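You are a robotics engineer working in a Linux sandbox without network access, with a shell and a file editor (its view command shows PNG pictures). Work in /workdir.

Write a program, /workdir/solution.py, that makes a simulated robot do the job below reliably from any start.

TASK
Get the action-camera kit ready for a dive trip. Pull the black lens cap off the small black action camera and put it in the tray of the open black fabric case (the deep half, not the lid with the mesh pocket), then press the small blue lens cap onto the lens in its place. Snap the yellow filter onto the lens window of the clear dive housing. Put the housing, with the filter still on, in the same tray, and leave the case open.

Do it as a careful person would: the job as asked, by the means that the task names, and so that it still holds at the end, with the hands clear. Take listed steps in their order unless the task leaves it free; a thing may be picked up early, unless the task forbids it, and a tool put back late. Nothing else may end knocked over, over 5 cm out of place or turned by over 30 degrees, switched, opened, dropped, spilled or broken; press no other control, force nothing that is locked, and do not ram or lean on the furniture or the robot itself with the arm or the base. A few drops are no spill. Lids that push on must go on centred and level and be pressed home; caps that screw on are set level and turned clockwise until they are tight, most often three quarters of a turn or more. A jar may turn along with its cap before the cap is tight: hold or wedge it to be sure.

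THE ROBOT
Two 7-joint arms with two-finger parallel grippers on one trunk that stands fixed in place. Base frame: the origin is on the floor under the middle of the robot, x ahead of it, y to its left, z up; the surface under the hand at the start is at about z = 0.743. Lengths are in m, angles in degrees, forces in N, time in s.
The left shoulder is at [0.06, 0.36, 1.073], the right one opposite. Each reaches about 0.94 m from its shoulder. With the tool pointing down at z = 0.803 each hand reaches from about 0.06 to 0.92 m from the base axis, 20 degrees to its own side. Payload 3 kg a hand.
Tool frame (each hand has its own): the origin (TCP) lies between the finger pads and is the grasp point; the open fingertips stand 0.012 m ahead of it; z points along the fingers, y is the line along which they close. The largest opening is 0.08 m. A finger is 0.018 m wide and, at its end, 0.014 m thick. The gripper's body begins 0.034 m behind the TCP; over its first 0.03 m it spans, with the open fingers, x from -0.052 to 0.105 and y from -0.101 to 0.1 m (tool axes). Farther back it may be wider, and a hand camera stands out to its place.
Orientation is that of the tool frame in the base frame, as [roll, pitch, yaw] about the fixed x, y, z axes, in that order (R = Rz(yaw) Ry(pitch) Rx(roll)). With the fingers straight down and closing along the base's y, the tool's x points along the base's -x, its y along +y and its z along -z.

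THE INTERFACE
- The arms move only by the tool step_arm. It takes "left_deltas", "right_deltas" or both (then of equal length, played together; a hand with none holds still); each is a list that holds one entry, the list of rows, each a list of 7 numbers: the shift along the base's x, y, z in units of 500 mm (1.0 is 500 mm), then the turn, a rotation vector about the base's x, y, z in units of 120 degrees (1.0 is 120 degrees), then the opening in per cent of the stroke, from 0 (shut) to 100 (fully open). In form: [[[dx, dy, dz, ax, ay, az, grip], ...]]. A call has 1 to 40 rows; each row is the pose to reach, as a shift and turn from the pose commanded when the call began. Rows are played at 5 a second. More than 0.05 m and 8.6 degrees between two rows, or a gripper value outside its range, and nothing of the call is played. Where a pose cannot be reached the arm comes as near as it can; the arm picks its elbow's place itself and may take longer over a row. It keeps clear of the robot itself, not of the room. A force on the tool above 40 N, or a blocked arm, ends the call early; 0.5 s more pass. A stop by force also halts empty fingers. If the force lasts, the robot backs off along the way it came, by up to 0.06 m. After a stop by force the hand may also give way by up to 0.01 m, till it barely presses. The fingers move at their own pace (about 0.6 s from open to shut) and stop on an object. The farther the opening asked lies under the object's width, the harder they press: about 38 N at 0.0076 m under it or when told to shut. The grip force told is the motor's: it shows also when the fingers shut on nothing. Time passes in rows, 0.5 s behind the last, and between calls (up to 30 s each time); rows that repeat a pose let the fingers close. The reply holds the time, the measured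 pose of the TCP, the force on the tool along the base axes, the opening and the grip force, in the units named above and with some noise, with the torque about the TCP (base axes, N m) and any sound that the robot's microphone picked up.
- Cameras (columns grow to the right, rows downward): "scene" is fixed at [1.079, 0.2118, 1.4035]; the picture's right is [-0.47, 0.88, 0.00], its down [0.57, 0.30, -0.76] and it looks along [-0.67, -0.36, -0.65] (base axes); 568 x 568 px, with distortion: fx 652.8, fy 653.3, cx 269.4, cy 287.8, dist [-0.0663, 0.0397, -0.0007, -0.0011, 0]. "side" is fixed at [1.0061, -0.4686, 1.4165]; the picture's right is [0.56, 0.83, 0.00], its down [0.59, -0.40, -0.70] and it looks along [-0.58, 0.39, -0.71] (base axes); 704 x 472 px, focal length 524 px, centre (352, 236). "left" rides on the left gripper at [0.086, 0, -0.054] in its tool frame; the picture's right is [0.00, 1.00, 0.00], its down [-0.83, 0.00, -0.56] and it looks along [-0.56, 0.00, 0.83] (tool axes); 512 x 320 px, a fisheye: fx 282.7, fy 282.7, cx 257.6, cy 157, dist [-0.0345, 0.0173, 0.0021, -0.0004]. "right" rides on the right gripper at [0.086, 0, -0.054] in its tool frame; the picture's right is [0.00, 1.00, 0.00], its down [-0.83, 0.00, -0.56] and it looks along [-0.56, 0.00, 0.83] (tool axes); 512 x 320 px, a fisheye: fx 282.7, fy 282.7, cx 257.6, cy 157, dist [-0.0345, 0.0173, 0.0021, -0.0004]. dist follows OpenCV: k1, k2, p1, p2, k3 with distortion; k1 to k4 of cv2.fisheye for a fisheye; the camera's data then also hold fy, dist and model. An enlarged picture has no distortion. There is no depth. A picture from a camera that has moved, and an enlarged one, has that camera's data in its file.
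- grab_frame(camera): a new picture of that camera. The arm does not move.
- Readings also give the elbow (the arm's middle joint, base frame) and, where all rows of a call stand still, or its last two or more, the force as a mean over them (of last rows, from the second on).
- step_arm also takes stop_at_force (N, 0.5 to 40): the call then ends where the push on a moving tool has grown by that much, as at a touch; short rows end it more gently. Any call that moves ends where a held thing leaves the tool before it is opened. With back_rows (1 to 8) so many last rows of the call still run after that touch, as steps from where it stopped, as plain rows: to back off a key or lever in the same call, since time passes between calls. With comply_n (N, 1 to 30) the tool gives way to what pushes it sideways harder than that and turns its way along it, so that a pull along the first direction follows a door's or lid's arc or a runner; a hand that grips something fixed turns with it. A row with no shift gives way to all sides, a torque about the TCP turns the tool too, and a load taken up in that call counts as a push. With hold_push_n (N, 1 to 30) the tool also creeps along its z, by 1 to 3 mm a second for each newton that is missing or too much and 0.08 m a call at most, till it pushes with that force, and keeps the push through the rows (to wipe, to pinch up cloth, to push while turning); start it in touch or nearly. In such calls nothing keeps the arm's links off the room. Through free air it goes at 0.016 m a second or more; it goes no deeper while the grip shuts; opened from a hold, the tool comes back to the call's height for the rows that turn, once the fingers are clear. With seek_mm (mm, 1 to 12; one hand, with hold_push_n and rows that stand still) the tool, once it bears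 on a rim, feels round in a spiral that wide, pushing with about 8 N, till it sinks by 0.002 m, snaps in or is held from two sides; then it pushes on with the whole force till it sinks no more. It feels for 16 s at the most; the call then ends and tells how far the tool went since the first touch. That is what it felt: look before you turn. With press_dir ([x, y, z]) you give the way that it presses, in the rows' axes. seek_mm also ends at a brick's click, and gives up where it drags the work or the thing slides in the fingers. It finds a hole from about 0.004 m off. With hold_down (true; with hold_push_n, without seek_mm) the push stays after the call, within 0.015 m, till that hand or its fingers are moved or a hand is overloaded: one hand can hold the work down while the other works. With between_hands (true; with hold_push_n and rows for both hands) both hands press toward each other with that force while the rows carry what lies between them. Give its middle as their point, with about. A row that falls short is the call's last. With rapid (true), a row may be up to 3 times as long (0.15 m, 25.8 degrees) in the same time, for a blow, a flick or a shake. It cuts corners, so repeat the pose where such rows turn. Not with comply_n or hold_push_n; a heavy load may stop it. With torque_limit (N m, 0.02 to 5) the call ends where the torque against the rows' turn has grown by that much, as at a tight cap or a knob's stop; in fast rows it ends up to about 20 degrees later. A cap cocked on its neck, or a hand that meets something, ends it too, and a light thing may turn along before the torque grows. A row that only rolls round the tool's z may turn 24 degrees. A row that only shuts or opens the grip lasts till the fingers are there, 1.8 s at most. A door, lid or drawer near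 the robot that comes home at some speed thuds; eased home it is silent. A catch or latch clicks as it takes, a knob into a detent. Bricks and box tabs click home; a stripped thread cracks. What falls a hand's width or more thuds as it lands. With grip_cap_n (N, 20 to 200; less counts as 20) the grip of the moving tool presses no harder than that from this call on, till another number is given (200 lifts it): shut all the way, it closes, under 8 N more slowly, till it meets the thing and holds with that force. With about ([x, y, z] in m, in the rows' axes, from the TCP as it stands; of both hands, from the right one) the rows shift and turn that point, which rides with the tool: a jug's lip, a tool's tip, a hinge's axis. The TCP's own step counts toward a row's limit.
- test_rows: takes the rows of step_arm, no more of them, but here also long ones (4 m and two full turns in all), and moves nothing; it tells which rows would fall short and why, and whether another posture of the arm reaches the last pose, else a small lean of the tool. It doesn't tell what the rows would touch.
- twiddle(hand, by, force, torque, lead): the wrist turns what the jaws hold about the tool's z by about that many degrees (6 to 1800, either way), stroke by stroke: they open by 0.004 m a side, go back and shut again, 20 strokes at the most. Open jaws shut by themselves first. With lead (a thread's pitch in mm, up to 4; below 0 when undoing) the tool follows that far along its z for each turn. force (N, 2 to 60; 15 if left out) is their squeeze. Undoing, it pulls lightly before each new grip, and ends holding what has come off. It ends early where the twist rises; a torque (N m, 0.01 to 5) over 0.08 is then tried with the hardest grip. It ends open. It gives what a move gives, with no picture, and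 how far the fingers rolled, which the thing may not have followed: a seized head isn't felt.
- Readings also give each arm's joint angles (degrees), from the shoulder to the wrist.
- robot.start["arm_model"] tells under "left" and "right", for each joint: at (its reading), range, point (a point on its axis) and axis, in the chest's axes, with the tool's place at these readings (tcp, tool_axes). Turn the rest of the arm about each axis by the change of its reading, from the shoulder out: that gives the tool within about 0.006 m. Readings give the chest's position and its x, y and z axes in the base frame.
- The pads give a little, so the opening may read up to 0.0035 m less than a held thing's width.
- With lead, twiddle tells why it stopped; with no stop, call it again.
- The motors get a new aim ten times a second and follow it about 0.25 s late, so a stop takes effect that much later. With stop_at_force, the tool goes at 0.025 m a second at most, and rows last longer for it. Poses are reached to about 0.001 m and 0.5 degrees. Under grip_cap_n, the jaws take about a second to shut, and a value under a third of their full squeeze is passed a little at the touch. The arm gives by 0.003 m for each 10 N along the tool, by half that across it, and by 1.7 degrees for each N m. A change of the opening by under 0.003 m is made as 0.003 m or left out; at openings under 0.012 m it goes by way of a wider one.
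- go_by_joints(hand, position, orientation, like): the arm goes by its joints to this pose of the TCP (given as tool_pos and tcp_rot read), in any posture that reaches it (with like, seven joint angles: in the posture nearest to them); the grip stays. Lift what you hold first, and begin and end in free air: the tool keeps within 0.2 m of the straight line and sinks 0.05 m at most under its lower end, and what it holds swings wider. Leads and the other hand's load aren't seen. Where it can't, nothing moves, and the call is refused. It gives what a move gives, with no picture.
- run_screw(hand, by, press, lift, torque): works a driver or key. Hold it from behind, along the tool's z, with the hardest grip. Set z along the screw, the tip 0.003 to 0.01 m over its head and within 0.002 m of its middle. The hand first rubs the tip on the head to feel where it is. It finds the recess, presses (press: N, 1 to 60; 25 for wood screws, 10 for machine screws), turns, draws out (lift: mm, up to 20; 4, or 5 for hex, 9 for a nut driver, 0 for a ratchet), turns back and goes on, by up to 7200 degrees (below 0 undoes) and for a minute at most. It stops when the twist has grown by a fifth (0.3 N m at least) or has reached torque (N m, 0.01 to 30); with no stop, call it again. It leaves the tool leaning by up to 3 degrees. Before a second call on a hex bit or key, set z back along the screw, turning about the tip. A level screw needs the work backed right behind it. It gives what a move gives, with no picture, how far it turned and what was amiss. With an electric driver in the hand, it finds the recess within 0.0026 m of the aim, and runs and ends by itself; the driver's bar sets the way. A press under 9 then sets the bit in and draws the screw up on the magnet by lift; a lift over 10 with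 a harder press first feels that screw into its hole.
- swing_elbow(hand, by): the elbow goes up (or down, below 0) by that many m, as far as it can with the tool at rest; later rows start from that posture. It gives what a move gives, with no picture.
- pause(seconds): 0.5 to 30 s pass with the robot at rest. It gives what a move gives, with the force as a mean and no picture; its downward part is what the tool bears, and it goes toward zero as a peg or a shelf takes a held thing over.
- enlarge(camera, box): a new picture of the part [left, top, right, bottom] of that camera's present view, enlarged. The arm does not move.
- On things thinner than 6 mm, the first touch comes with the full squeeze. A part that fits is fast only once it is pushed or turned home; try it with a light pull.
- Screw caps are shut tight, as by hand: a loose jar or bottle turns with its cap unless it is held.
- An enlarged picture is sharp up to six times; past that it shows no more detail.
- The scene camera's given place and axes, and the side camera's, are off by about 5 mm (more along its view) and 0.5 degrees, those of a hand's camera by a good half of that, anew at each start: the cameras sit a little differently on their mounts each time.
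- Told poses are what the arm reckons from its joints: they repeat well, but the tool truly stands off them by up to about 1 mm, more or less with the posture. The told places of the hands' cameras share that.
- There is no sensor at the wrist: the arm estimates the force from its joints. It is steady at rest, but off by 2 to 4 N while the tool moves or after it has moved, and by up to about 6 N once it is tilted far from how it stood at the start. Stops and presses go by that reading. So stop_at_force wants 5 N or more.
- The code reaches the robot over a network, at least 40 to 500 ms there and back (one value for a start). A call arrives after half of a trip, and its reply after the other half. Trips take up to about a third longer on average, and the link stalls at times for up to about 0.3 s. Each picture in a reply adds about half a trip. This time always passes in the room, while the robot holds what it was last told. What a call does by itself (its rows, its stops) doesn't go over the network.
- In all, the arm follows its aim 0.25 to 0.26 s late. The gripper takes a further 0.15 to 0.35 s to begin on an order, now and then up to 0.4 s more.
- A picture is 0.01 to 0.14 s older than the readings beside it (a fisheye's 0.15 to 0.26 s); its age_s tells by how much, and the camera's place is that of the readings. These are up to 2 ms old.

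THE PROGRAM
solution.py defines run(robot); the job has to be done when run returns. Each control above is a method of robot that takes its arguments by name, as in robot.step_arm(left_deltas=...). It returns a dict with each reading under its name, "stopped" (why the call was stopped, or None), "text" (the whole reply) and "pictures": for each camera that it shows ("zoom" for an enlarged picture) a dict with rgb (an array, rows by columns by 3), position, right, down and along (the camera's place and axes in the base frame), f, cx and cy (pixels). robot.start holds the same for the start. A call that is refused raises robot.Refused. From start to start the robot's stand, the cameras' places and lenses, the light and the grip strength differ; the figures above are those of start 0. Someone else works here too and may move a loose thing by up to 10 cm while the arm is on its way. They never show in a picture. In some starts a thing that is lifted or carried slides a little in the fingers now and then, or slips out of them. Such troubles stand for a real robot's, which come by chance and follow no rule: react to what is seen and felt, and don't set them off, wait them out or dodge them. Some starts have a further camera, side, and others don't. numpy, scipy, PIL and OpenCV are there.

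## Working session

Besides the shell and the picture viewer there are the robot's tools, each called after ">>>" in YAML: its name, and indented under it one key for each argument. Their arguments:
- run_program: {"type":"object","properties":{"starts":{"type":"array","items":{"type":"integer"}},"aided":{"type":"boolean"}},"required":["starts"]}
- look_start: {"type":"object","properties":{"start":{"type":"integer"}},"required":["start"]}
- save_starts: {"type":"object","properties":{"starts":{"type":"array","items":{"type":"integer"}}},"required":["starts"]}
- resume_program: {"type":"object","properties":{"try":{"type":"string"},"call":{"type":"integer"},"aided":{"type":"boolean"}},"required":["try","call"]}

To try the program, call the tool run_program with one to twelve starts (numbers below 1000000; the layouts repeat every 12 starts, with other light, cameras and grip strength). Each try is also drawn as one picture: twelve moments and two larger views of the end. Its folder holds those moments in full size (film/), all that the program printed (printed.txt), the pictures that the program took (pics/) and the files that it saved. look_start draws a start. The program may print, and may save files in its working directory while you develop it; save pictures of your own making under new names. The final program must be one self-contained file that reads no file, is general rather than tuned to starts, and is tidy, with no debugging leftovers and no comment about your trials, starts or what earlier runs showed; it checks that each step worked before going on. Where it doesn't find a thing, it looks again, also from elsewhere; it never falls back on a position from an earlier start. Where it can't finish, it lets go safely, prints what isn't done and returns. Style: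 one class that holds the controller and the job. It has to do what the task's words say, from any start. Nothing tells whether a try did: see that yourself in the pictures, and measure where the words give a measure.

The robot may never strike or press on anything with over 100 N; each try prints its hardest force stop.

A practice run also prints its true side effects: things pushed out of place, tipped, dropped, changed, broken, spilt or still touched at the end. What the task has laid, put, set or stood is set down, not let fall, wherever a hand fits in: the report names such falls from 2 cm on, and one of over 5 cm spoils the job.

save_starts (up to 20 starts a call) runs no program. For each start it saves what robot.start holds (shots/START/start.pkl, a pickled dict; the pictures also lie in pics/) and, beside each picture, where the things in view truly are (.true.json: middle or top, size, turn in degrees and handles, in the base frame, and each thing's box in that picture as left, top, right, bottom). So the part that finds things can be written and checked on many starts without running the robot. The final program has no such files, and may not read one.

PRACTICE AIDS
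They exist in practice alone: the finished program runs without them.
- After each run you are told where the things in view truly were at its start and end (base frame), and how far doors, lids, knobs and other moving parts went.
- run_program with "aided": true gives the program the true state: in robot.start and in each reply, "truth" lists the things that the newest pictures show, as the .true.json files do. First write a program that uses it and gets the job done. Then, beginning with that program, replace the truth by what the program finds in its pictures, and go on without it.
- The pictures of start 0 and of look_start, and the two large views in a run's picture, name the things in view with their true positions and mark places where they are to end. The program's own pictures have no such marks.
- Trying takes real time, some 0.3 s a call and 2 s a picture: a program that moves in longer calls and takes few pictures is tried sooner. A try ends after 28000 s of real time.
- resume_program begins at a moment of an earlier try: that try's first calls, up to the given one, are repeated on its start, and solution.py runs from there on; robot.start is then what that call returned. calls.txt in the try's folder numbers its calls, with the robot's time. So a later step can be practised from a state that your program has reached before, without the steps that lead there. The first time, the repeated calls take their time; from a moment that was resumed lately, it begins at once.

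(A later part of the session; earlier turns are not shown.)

View /workdir/dev/out/a.png

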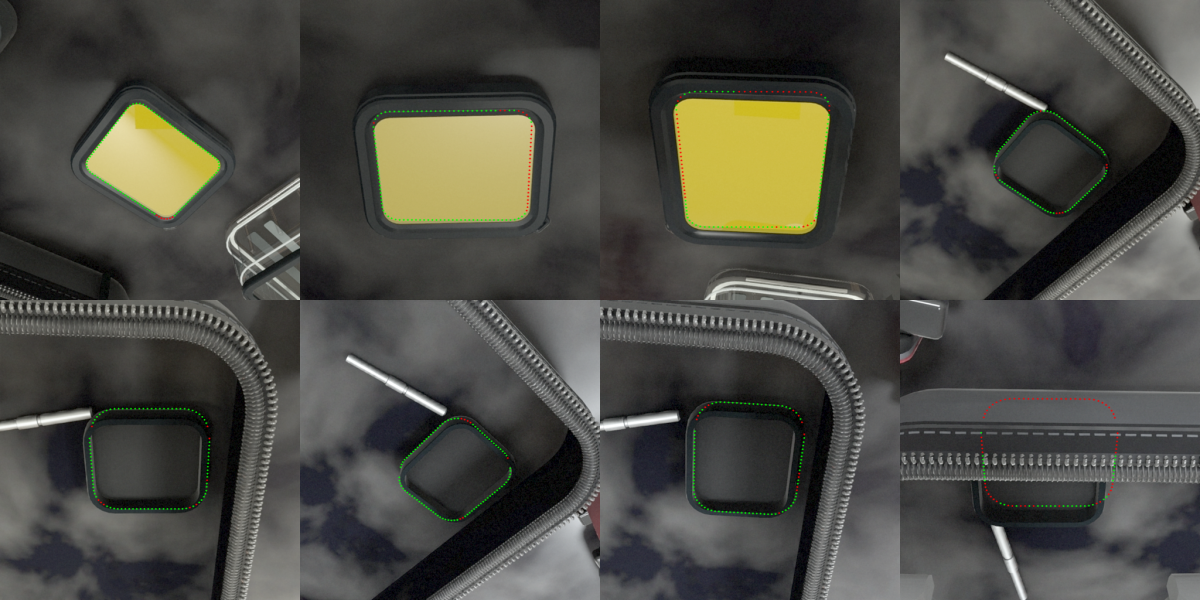

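```bash
cd /workdir && cat dev/build.sh && cat dev/lib.py
```

```text
cd /workdir; if [ "$1" = final ]; then cat dev/lib.py dev/job.py > solution.py; else cat dev/lib.py dev/job.py dev/debug.py $1 > solution.py; fi; python3 -c "import solution"
from contextlib import suppress
from itertools import product
from types import SimpleNamespace

import cv2
import numpy as np
from scipy.ndimage import gaussian_filter1d
from scipy.spatial.transform import Rotation

MM = 1e-3


# ---------------------------------------------------------------- poses

def turn(axis, degrees):
    """The 4 x 4 pose of a turn about one axis."""
    pose = np.eye(4)
    pose[:3, :3] = Rotation.from_euler(axis, degrees, degrees=True).as_matrix()
    return pose


def shift(x=0.0, y=0.0, z=0.0):
    """The 4 x 4 pose of a shift."""
    pose = np.eye(4)
    pose[:3, 3] = x, y, z
    return pose


def twist(values):
    """The pose of a shift (mm) and a rotation vector (degrees)."""
    pose = shift(*values[:3])
    pose[:3, :3] = Rotation.from_rotvec(values[3:], degrees=True).as_matrix()
    return pose


def untwist(pose):
    return np.r_[pose[:3, 3], Rotation.from_matrix(pose[:3, :3]).as_rotvec(degrees=True)]


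def inverse(pose):
    return np.linalg.inv(pose)


def apply(pose, points):
    return np.asarray(points, float) @ pose[:3, :3].T + pose[:3, 3]


def heading(pose):
    """The direction in which a pose's y axis lies, less 90 degrees."""
    return float(np.degrees(np.arctan2(-pose[0, 1], pose[1, 1])))


def lean(pose):
    """The angle between a pose's z axis and that of its frame."""
    return float(np.degrees(np.arccos(np.clip(pose[2, 2], -1, 1))))


def wrap(angle, period=360.0):
    return (angle + period / 2) % period - period / 2


def gap(a, b):
    """The level distance between two poses."""
    return float(np.linalg.norm(a[:2, 3] - b[:2, 3]))


# ---------------------------------------------------------------- shapes

def outline(half, radius, count):
    """Points and outward normals round a rounded rectangle."""
    a, b = half[0] - radius, half[1] - radius
    arc = radius * np.pi / 2
    s = (np.arange(count // 4) + 0.5) / (count // 4) * (a + b + arc)
    angle = np.clip((s - b) / radius, 0, np.pi / 2)
    normals = np.c_[np.cos(angle), np.sin(angle), 0 * s]
    points = np.c_[a - np.maximum(s - b - arc, 0), np.minimum(s, b), 0 * s] + radius * normals
    mirrors = [(1, 1, 1), (-1, 1, 1), (-1, -1, 1), (1, -1, 1)]
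    return np.vstack([points * m for m in mirrors]), np.vstack([normals * m for m in mirrors])


def contour(kind, centre, half, radius, count, profile=((0, 0),), hole=False, under=False, width=0.8, face=0):
    """A rounded rectangle as it shows in a picture.

    kind tells how its inside compares with its outside ('bright', 'dark', 'blue' or
    'any'), or that it is a bright 'line' of that width. profile lists the (outward,
    upward) corners of its wall, of which a view sees the outermost, or in a hole the
    innermost. A contour that lies under the model's cover may be hidden by it, and one
    whose face is 1 or -1 shows only from above or from below.
    """
    points, normals = outline(half, radius, count)
    return SimpleNamespace(kind=kind, points=points + centre, normals=normals,
                           tangents=np.cross([0, 0, 1], normals), profile=np.array(profile, float),
                           hole=hole, under=under, width=width, face=face)


def block(centre, half, radius, low, high):
    """The corners of an upright block with rounded sides."""
    points = outline(half, radius, 32)[0] + [*centre, 0]
    return np.vstack([points + [0, 0, low], points + [0, 0, high]])


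def rounded(low, high, radius):
    """The profile of a wall whose upper edge is rounded."""
    angles = np.radians(np.arange(0, 91, 15))
    return [(0, low)] + [(radius * (np.cos(a) - 1), high + radius * (np.sin(a) - 1)) for a in angles]


# ---------------------------------------------------------------- pictures

def camera_pose(picture):
    """The told pose of a picture's camera, with z along its view."""
    pose = shift(*np.asarray(picture['position']) / MM)
    pose[:3, :3] = Rotation.from_matrix(np.c_[picture['right'], picture['down'], picture['along']]).as_matrix()
    return pose


def make_view(picture, pose):
    """An enlarged picture, ready for measuring, taken from that camera pose."""
    rgb = picture['rgb'].astype(np.float32)
    grey = rgb.mean(axis=2)
    cast = np.median(rgb[::4, ::4].reshape(-1, 3), axis=0) + 4
    balanced = rgb * np.clip(cast.mean() / cast, 0.75, 1.33)
    grain = np.median(np.abs(grey - cv2.GaussianBlur(grey, (0, 0), 1.5))) * 1.5
    return SimpleNamespace(pose=pose, f=picture['f'], centre=np.array([picture['cx'], picture['cy']]),
                           rgb=cv2.blur(balanced, (3, 3)), grey=grey, blue=balanced[..., 2] - balanced[..., 0],
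                           grain=max(float(grain), 0.4), clear=np.ones(grey.shape, np.uint8))


def project(view, points):
    local = apply(inverse(view.pose), points)
    return view.centre + view.f * local[..., :2] / np.maximum(local[..., 2:], 1.0)


def sample(image, pixels):
    """An image's values at those pixels, zero outside it."""
    pixels = np.asarray(pixels, np.float32)
    grid = pixels.reshape(len(pixels), -1, 2)
    return cv2.remap(image, grid, None, cv2.INTER_LINEAR).reshape(pixels.shape[:-1] + image.shape[2:])


def blot(mask, view, points, margin=2):
    """Clear the mask where a convex body with these corners shows."""
    hull = cv2.convexHull(np.clip(project(view, points), -5000, 5000).round().astype(np.int32))
    cv2.fillConvexPoly(mask, hull, 0)
    cv2.polylines(mask, [hull], True, 0, 2 * margin + 1)


def silhouette(part, eye):
    """The points of a contour that form its edge as seen from eye."""
    sight = eye - part.points
    slope = (sight * part.normals).sum(axis=1) / sight[:, 2]
    reach = part.profile[:, 0] - slope[:, None] * part.profile[:, 1]
    out, up = part.profile[np.argmax(-reach if part.hole else reach, axis=1)].T
    return part.points + out[:, None] * part.normals + up[:, None] * [0, 0, 1]


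def find_edges(view, part, pose, reach, clear):
    """Look across a contour, up to reach mm to each side, for its edge in the picture.

    Gives the model's points in view, the pixels found, their normals in the picture,
    which of them count as found, and the pixels in a mm.
    """
    points = silhouette(part, apply(inverse(pose), view.pose[:3, 3]))
    pixels = project(view, apply(pose, points))
    keep = sample(clear, pixels) > 0
    if not keep.any():
        return None
    points, pixels = points[keep], pixels[keep]
    along = project(view, apply(pose, points + 0.1 * part.tangents[keep])) - pixels
    along /= np.linalg.norm(along, axis=1, keepdims=True) + 1e-12
    across = along[:, ::-1] * [1, -1]
    outward = project(view, apply(pose, points + 0.1 * part.normals[keep])) - pixels
    across *= np.sign((across * outward).sum(axis=1))[:, None]
    scale = view.f / max(apply(inverse(view.pose) @ pose, points)[:, 2].mean(), 20.0)

    limit = max(reach * scale, 2.0)
    offsets = np.arange(-np.ceil(limit) - 10, np.ceil(limit) + 10.1, 0.5)
    grid = (pixels[:, None, None] + offsets[None, :, None, None] * across[:, None, None]
            + np.arange(-2, 3)[None, None, :, None] * along[:, None, None])
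    grid = np.clip(grid, 0, np.array(view.grey.shape[::-1]) - 1)
    grey = sample(view.grey, grid).mean(axis=2)
    floor = 0.02 * gaussian_filter1d(grey, 12, axis=1) + 0.5 * view.grain
    if part.kind == 'line':
        sigma = max(part.width * scale, 2.0)
        response = (gaussian_filter1d(grey, sigma * 0.7, axis=1) - gaussian_filter1d(grey, sigma * 1.4, axis=1))
    elif part.kind == 'blue':
        response = -gaussian_filter1d(sample(view.blue, grid).mean(axis=2), 3, order=1, axis=1) * 2
    else:
        response = gaussian_filter1d(grey, 2, order=1, axis=1) * 2
        response = {'dark': response, 'bright': -response, 'any': np.abs(response)}[part.kind]
    strength = (response / floor)[:, 1:-1]
    peaks = (response[:, 1:-1] >= response[:, :-2]) & (response[:, 1:-1] > response[:, 2:])
    peaks &= (strength > 1) & (np.abs(offsets[1:-1]) <= limit)
    merit = peaks * np.sqrt(np.abs(strength)) * np.exp(-(offsets[1:-1] / limit) ** 2)
    best, rows = merit.argmax(axis=1) + 1, np.arange(len(points))
    before, top, after = (response[rows, best + k] for k in (-1, 0, 1))
    offset = offsets[best] + np.clip(0.25 * (before - after) / (before - 2 * top + after - 1e-6), -0.5, 0.5)
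    return SimpleNamespace(view=view, points=points, pixels=pixels + offset[:, None] * across,
                           across=across, found=merit.max(axis=1) > 0, scale=scale)


def all_edges(model, views, pose, reach):
    edges = []
    for view in views:
        beneath, height = view.clear, apply(inverse(pose), view.pose[:3, 3])[2]
        if model.cover is not None:
            beneath = view.clear.copy()
            blot(beneath, view, apply(pose, model.cover))
        edges += [find_edges(view, part, pose, reach, beneath if part.under else view.clear)
                  for part in model.parts if part.face * height >= 0]
    return [e for e in edges if e is not None]


def misses(edges, pose):
    """How far (mm) the edges found lie from those of the model at that pose."""
    return np.concatenate([((e.pixels - project(e.view, apply(pose, e.points))) * e.across).sum(axis=1) / e.scale
                           for e in edges])


def agreement(model, views, pose, within=0.35):
    """The share of the model's edges in view that the pictures show at that pose."""
    edges = all_edges(model, views, pose, 1.5 * within)
    total = sum(len(part.points) for part in model.parts)
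    if not edges:
        return 0.0
    found = np.concatenate([e.found for e in edges])
    allowed = np.concatenate([np.full(len(e.found), max(within, 0.9 / e.scale)) for e in edges])
    return float((found & (np.abs(misses(edges, pose)) < allowed)).sum() / max(len(found), 0.3 * total))


def fit(model, views, guess, spread, rounds=(4, 3, 2, 1.2, 0.7, 0.5)):
    """The pose near guess at which the model's edges meet those in the views.

    spread tells how far each of the six coordinates (mm, degrees) may be off, and rounds
    how far (mm) the edges are looked for in each round.
    """
    values = np.zeros(6)
    for reach in rounds:
        edges = all_edges(model, views, guess @ twist(values), reach)
        if not edges:
            break
        found = np.concatenate([e.found for e in edges])
        miss = misses(edges, guess @ twist(values))
        slopes = np.stack([(miss - misses(edges, guess @ twist(values + 0.01 * step))) / 0.01
                           for step in np.eye(6)], axis=1)
        prior = np.diag((reach / np.asarray(spread, float)) ** 2)
        change = np.zeros(6)
        for width in (1.0, 0.5, 0.3, 0.2, 0.2):
            weights = found / (1 + ((miss - slopes @ change) / (width * reach)) ** 2)
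            change = np.linalg.solve(slopes.T @ (weights[:, None] * slopes) + prior,
                                     slopes.T @ (weights * miss) - prior @ values)
        values = values + change
    return guess @ twist(values)


def support(model, views, pose):
    """The agreement of the worst of the views with a pose, when each may be off by a little."""
    alone = [fit(model, [view], pose, (2, 2, 1, 1, 1, 1), (1.5, 1, 0.7, 0.5)) for view in views]
    return min(agreement(model, [view], own) * (gap(own, pose) < 2.5) for view, own in zip(views, alone))


def sight_lines(view, pixels):
    return np.c_[(np.asarray(pixels) - view.centre) / view.f, np.ones(len(pixels))] @ view.pose[:3, :3].T


def on_level(view, pixels, height):
    """Where the rays through those pixels meet a level plane."""
    rays = sight_lines(view, pixels)
    return view.pose[:3, 3] + rays * (view.pose[2, 3] - height) / np.maximum(-rays[:, 2:], 0.3)


def edge_map(view, height):
    """The directions of a view's edges on a level plane, a mm to the cell, and the map's corner."""
    rows, columns = view.grey.shape
    ends = on_level(view, [(0, 0), (columns, 0), (0, rows), (columns, rows)], height)[:, :2]
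    low, high = ends.min(axis=0).round(), ends.max(axis=0).round()
    x, y = np.mgrid[low[0]:high[0], low[1]:high[1]]
    pixels = project(view, np.dstack([x, y, np.full(x.shape, height)]))
    grey = cv2.GaussianBlur(sample(cv2.blur(view.grey, (3, 3)), pixels), (0, 0), 0.6)
    clear = cv2.erode(sample(view.clear, pixels), np.ones((7, 7), np.uint8))
    dx, dy = np.gradient(grey)
    weight = clear / (dx ** 2 + dy ** 2 + (0.03 * grey + 0.4 * view.grain) ** 2)
    directions = np.dstack([dx ** 2 - dy ** 2, 2 * dx * dy]) * weight[..., None]
    return cv2.GaussianBlur(directions, (0, 0), 0.8), low


def candidates(model, view, surface, count=5):
    """Rough poses, with their scores, at which the model may lie on a level surface."""
    height = surface + model.rest[2, 3] + model.level
    directions, corner = edge_map(view, height)
    sight = on_level(view, [np.array(view.grey.shape[::-1]) / 2], height)[0] - view.pose[:3, 3]
    points = np.vstack([part.points + [0, 0, part.profile[:, 1].mean() - model.level] for part in model.parts])
    normals = np.vstack([part.normals for part in model.parts])
    near = np.abs(points[:, 2]) < 10
    size = int(np.linalg.norm(points, axis=1).max()) + 12
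    directions = cv2.copyMakeBorder(directions, size, size, size, size, cv2.BORDER_CONSTANT)
    found = []
    for yaw in np.arange(0, model.period, 240 / size):
        spin = turn('z', yaw)
        turned, (nx, ny, _) = apply(spin, points[near]), apply(spin, normals[near]).T
        cells = (turned[:, :2] - turned[:, 2:] * sight[:2] / sight[2]).round().astype(int) + size
        template = np.zeros((2 * size + 1, 2 * size + 1, 2), np.float32)
        np.add.at(template, tuple(cells.clip(0, 2 * size).T), np.c_[nx ** 2 - ny ** 2, 2 * nx * ny] / len(nx))
        scores = cv2.matchTemplate(directions, template, cv2.TM_CCORR)
        for _ in range(3):
            _, score, _, cell = cv2.minMaxLoc(scores)
            cv2.circle(scores, cell, 8, -1, -1)
            found.append((score, shift(*(corner + cell[::-1]), surface) @ spin @ model.rest))
    best = []
    for score, pose in sorted(found, key=lambda item: -item[0]):
        fresh = all(gap(pose, other) > 8 or abs(wrap(heading(pose) - heading(other), model.period)) > 25
                    for _, other in best)
        if score > 0.3 and len(best) < count and fresh and model.tone(view, pose):
            best.append((score, pose))
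    return best


def patch(view, pose, centre, half):
    """The colours on a grid over a level patch of a thing, not a number where it is out of view."""
    x, y = np.meshgrid(np.linspace(-1, 1, 13) * half[0], np.linspace(-1, 1, 13) * half[1])
    pixels = project(view, apply(pose, np.dstack([x, y, 0 * x]) + centre))
    return np.where(sample(view.clear, pixels)[..., None] > 0, sample(view.rgb, pixels) + 4, np.nan)


def colour(view, pose, centre, half):
    """The median colour of such a patch, as far as it is in view."""
    colours = patch(view, pose, centre, half)
    seen = colours[np.isfinite(colours[..., 0])]
    return np.median(seen, axis=0) if len(seen) > 16 else np.full(3, np.nan)


def detect(model, views, surface, slack):
    """The pose at which one of the views shows the thing best, within slack mm of a level surface."""
    rough = [(score, pose, view) for view in views for score, pose in candidates(model, view, surface)]
    best, best_merit = None, 0.0
    for score, guess, view in sorted(rough, key=lambda item: -item[0])[:6]:
        sight = guess[:3, 3] - view.pose[:3, 3]
        for rise in np.linspace(-slack, slack, 2 * round(slack / 7) + 3)[1:-1]:
            pose = fit(model, [view], shift(*sight * rise / sight[2]) @ guess, (5, 5, 3, 0.5, 0.5, 5))
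            share = agreement(model, [view], pose)
            if (share > model.sure and share + score > best_merit and abs(pose[2, 3] - guess[2, 3]) < slack
                    and model.tone(view, pose)):
                best, best_merit = pose, share + score
    return best


def blob_poses(model, view, table):
    """Rough poses, at any slant and either way up, that would explain the blobs of a thing's colour in a view."""
    mask = (model.hue(view.rgb + 4) * view.clear).astype(np.uint8)
    blobs = sorted(cv2.findContours(mask, cv2.RETR_LIST, cv2.CHAIN_APPROX_SIMPLE)[0], key=cv2.contourArea)[-6:]
    area = np.ptp(model.parts[0].points[:, :2], axis=0).prod()
    slants = [np.eye(4)] + [turn('z', way) @ turn('x', tilt) for tilt in (22, 45, 68) for way in range(0, 360, 45)]
    for blob, slant in product(blobs, slants):
        rays = sight_lines(view, blob[:, 0]) @ slant[:3, :3]
        if len(rays) < 8 or rays[:, 2].max() > -0.35:
            continue
        centre, sides, angle = cv2.minAreaRect(np.float32(rays[:, :2] / -rays[:, 2:]))
        middle = view.pose[:3, 3] + slant[:3, :3] @ [*centre, -1] * np.sqrt(area / (np.prod(sides) + 1e-9))
        if -15 < middle[2] - table < 75:
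            for spin, flip in product((0, 90), (0, 180)):
                yield shift(*middle) @ slant @ turn('z', angle + spin) @ turn('x', flip) @ shift(z=-model.level)


def best_pose(model, views, guesses, enough):
    """The pose, fitted freely from one of the guesses, that all the views show best, if well enough."""
    poses = [fit(model, views, guess, (5, 5, 8, 20, 20, 10), (5, 4, 3, 2, 1.5, 1)) for guess in guesses]
    poses = sorted(poses, key=lambda pose: -agreement(model, views, pose, 0.8))
    best, best_merit = None, 0.0
    for pose in [pose for pose in poses if lean(pose) < 90][:5] + [pose for pose in poses if lean(pose) > 90][:5]:
        share = support(model, views, pose)
        merit = share + 0.08 * (lean(pose) > 90)
        if share > enough and merit > best_merit and any(model.tone(view, pose) for view in views):
            best, best_merit = pose, merit
    return best


# ---------------------------------------------------------------- the hand

HANDS = ('left', 'right')
SIDE = {'left': 1, 'right': -1}
OTHER = {'left': 'right', 'right': 'left'}
DOWN = turn('y', 180)
CAMERA_MOUNT = shift(85.5, 0, -55) @ turn('y', -34.27) @ turn('z', 90)
TIP = 12.0
PARK_JOINTS = [-16, 0, 0, 133, 0, 47, -16]


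def finger_edges(opening):
    """The creases of the two fingers that face the hand's camera, as a model in the tool frame."""
    nodes = np.array([(8.71, 14.25, 9.55), (8.76, 9.41, 9.62), (8.91, 9.35, -5.90), (8.76, 14.34, -5.81),
                      (8.89, 15.56, -5.94), (9.15, 7.98, -6.07), (-9.47, 7.96, -6.13),
                      (10.40, 25.15, -22.62), (10.29, 25.22, -31.89)]) + [0, opening / 2, 0]
    parts = []
    for side in (-1, 1):
        points, tangents = [], []
        for ends in ((0, 1), (1, 2), (3, 0), (5, 6), (7, 4), (8, 7)):
            first, last = nodes[list(ends)] * [1, side, 1]
            length = np.linalg.norm(last - first)
            steps = np.arange(0.8, length - 0.7, 0.5)[:, None]
            points.append(first + steps * (last - first) / length)
            tangents.append(np.ones_like(steps) * (last - first) / length)
        points, tangents = np.vstack(points), np.vstack(tangents)
        normals = side * np.cross(points - CAMERA_MOUNT[:3, 3], tangents) / 100
        parts.append(SimpleNamespace(kind='bright', points=points, normals=normals, tangents=tangents,
                                     profile=np.zeros((1, 2)), hole=False, under=False, face=0))
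    return SimpleNamespace(parts=parts, cover=None)


def finger_bodies(opening):
    """The corners of the convex pieces of the two fingers, in the tool frame."""
    sections = [(11, 9, 0, 14.3), (-6, 9.5, 0, 15.5), (-6, 9.5, 7, 15.5), (-23, 11, 10, 25.2), (-40, 11, 10, 25.2)]
    return [np.array([(sign * x, side * (opening / 2 + y), z) for z, x, *faces in piece
                      for y in faces for sign in (-1, 1)])
            for side in (-1, 1) for piece in (sections[:2], sections[2:])]


def hand_points(opening):
    """Points on the fingers and on the fronts of the gripper's body and camera, in the tool frame."""
    fingers = [(x, side * (opening / 2 + y), z) for side in (-1, 1) for x in (-9, 0, 9)
               for y, z in ((0, TIP), (7, TIP), (14.3, TIP), (16, -6), (21, -14), (25.2, -23))]
    body = [(x, y, z) for x, z in ((-30, -50), (-20, -34), (20, -34), (30, -50)) for y in range(-100, 101, 20)]
    camera = [(x, y, z) for x, z in ((72, -48), (88, -42), (104, -42)) for y in (-20, 0, 20)]
    return np.array(fingers + body + camera, float)


def overreach(hand, tool):
    """By how many mm a tool pose takes the wrist beyond its comfortable distance from the shoulder."""
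    x, y, z = apply(inverse(tool), (60, 360 * SIDE[hand], 1073))
    return float(np.hypot(np.hypot(x, y) - 88, z + 207) - 708)


def reaches(hand, tool):
    return overreach(hand, tool) < 0 and -170 < SIDE[hand] * heading(tool) < 70 and lean(tool) > 130


def nearer_hand(point):
    return 'left' if point[1] > 0 else 'right'


def pinch(spin, tilt, height):
    """A tool pose in a thing's frame, with the lowest edge of the fingertips at that height."""
    edge = np.clip(tilt, -9, 9)
    return shift(z=height) @ turn('z', spin) @ shift(x=-edge * 4 / 9) @ turn('y', -tilt) @ DOWN @ shift(-edge, 0, -TIP)


# ---------------------------------------------------------------- the things

def model(parts, box=None, solids=None, rest=np.eye(4), level=0.0, period=360, cover=None, sure=0.5,
          tone=lambda view, pose: True, hue=None):
    """What is known of a thing's shape.

    box holds two corners of the room that it takes up and solids the boxes that it fills,
    rest is its pose on a level surface, level the height of its main contours, period the
    turn after which it looks the same, sure the share of its edges that must be seen, tone
    a test of its look at a pose and hue a test of a colour that only it has.
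    """
    radius = max(np.linalg.norm(part.points[:, :2], axis=1).max() for part in parts)
    return SimpleNamespace(parts=parts, box=np.array(box, float), solids=np.array(solids or [box], float), rest=rest,
                           level=level, period=period, cover=cover, sure=sure, tone=tone, hue=hue, radius=radius)


def blue_hue(rgb):
    return rgb[..., 2] > 1.4 * rgb[..., 0] + 8


def yellow_hue(rgb):
    return (rgb[..., :2].min(axis=-1) > 1.15 * rgb[..., 2] + 10) & (rgb[..., 1] > 0.7 * rgb[..., 0])


def is_blue(view, pose):
    return blue_hue(colour(view, pose, (0, 0, 7), (10, 10)))


def is_black(view, pose):
    """Tell whether a cap's top is black and plain, unlike the bare lens, which has its shape."""
    rgb, grey = colour(view, pose, (0, 0, 7), (9, 9)), patch(view, pose, (0, 0, 7), (9, 9)).mean(axis=2)
    roughness = np.percentile(np.abs(np.r_[np.diff(grey, 2), np.diff(grey.T, 2)]), 95)
    return (rgb.max() < 1.3 * rgb.min() + 6 and rgb.mean() < 1.5 * np.median(view.grey) + 15
            and roughness < 0.15 * rgb.mean() + 6 * view.grain)


def is_yellow(view, pose):
    return yellow_hue(colour(view, pose, (0, 0, 9), (12, 16)))


def is_beside_lid(view, pose):
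    return colour(view, pose, (105, 0, -5), (20, 40)).mean() > 2 * colour(view, pose, (0, -45, 0), (35, 15)).mean()


def blue_cap(half=(16.23, 17.68)):
    """The blue cap, which is soft and may be squeezed to other half widths."""
    return model([contour('blue', (0, 0, 0), half, 8.0, 100, rounded(0, 6.94, 1.83)),
                  contour('dark', (0, 0, 0), np.subtract(half, 2.1), 5.9, 120, face=-1)],
                 box=CAP_BOX, level=4, period=180, sure=0.7, tone=is_blue, hue=blue_hue)


CAP_BOX = [(-16.3, -17.7, 0), (16.3, 17.7, 7)]
LENS = (-6.4, 15.25)
THINGS = {
    'filter': model([contour('bright', (0, 0, 0), (18.63, 22.91), 5.0, 120, [(0, 8.5), (1.5, 10)], hole=True, face=1),
                     contour('bright', (0, 0, 0), (18.6, 22.9), 5.9, 120, [(0, 0), (0, 6.8)], hole=True, face=-1)],
                    box=[(-24.3, -28.9, 0), (24.3, 28.9, 10)], level=9, period=180, sure=0.7, tone=is_yellow, hue=yellow_hue),
    'housing': model([contour('dark', (0, 0, 0), (18.0, 23.0), 6.7, 100, [(0, -2.5), (0, -0.5), (-0.4, 0)]),
                      contour('any', (0, 0, 0), (13.9, 19.05), 3.3, 80, [(0, -3), (0, 0)], hole=True),
                      contour('line', (-9, 14, -8), (27.3, 37.3), 9.8, 140, under=True),
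                      contour('line', (-9, 14.2, -33.9), (26.8, 37.0), 8.9, 60, under=True)],
                     box=[(-63, -28, -39), (26, 58, 0)],
                     solids=[[(-18, -23, -39), (18, 23, 0)], [(-38, -26, -39), (26, 58, -7)],
                             [(-63, -17, -39), (-38, 46, -8)]],
                     rest=shift(z=39), level=-6, cover=block((0, 0), (18, 23), 6.7, -3, 0)),
    'camera': model([contour('line', (0, 0, -1.5), (21.84, 31.78), 6.9, 120, under=True, width=1.4),
                     contour('dark', (-9.5, -17.63, 0), (7.77, 11.83), 0.6, 64, under=True),
                     contour('line', (11.08, -21.1, 0.76), (2.13, 2.13), 2.13, 20, under=True, width=0.6)],
                    box=[(-24, -36, -27), (60, 34, 6)],
                    solids=[[(-22, -1, -27), (9, 32, 5)], [(-24, -36, -27), (40, 34, 0)], [(40, -22, -27), (60, 22, 6)]],
                    rest=shift(z=27) @ turn('y', -4.2),
                    cover=block(LENS, (15.8, 17.3), 7.5, 0, 6.6)),
    'case': model([contour('dark', (0, 0, 0), (52.2, 72.2), 17.5, 200),
                   contour('line', (0, 0, 0), (58.8, 78.8), 24, 100, width=1.5)],
                  box=[(-62, -81, -36), (186, 81, 1)],
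                  solids=[[(-62, -81, -36), (-52, 81, 1)], [(52, -81, -36), (186, 81, 1)],
                          [(-62, -81, -36), (62, -72, 1)], [(-62, 72, -36), (62, 81, 1)]],
                  rest=shift(z=36.5), sure=0.4, tone=is_beside_lid),
    'blue cap': blue_cap(),
    'black cap': model([contour('any', (0, 0, 0), (16.05, 17.6), 7.8, 100, rounded(0.3, 6.95, 1.3))],
                       box=CAP_BOX, level=4, period=180, sure=0.6, tone=is_black),
}

# Where a part sits on its base, the corner of the seat that it is hooked over, and that corner's height.
FITS = {'blue cap': SimpleNamespace(base='camera', seat=shift(*LENS), corner=np.array([-11.7, 13.2, 0]), rim=4.9),
        'filter': SimpleNamespace(base='housing', seat=shift(z=-6.4), corner=np.array([16.0, -21.0, 0]), rim=5.9)}

# Places in the case's frame, whose origin is in the middle of the tray's rim.
TRAY_FLOOR = shift(z=-31.5)
TRAY = np.array([(-55, -75, -36), (55, 75, 16)])
CAP_IN_TRAY = TRAY_FLOOR @ shift(-31, -28)
HOUSING_IN_TRAY = TRAY_FLOOR @ shift(21, 11.5) @ THINGS['housing'].rest

SURVEY_SPOTS = [(580, 260), (580, 90), (740, 60), (740, -140), (580, -70), (580, -230)]
SEARCH_SPOTS = list(product((500, 640, 780), (-375, -225, -75, 75, 225, 375)))
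IN_SEAT = np.array([1.4, 1.4, 3.0, 3, 3, 4])
CARRY_HEIGHT = 46.0
FREE_HEIGHT = 100.0
ATTEMPTS = 8


def corners(box):
    return np.array(list(product(*box.T)))


def room(points, pose, boxes):
    """The least distance of some points from boxes at that pose, below zero inside one."""
    local = apply(inverse(pose), points)
    return min(float(np.maximum(low - local, local - high).max(axis=1).min()) for low, high in boxes)


def squeeze(name, width):
    """The opening that holds a part of that width: the filter is hard, the caps are soft."""
    return 0 if name == 'filter' else width - 5.5


def flip(name):
    """The turn that leaves a cap or the filter in its place, but upside down."""
    return shift(z=THINGS[name].box[1, 2]) @ turn('y', 180)


def hull(name):
    """The corners of a cap or of the filter."""
    *half, height = THINGS[name].box[1]
    return block((0, 0), half, 8, 0, height)
```

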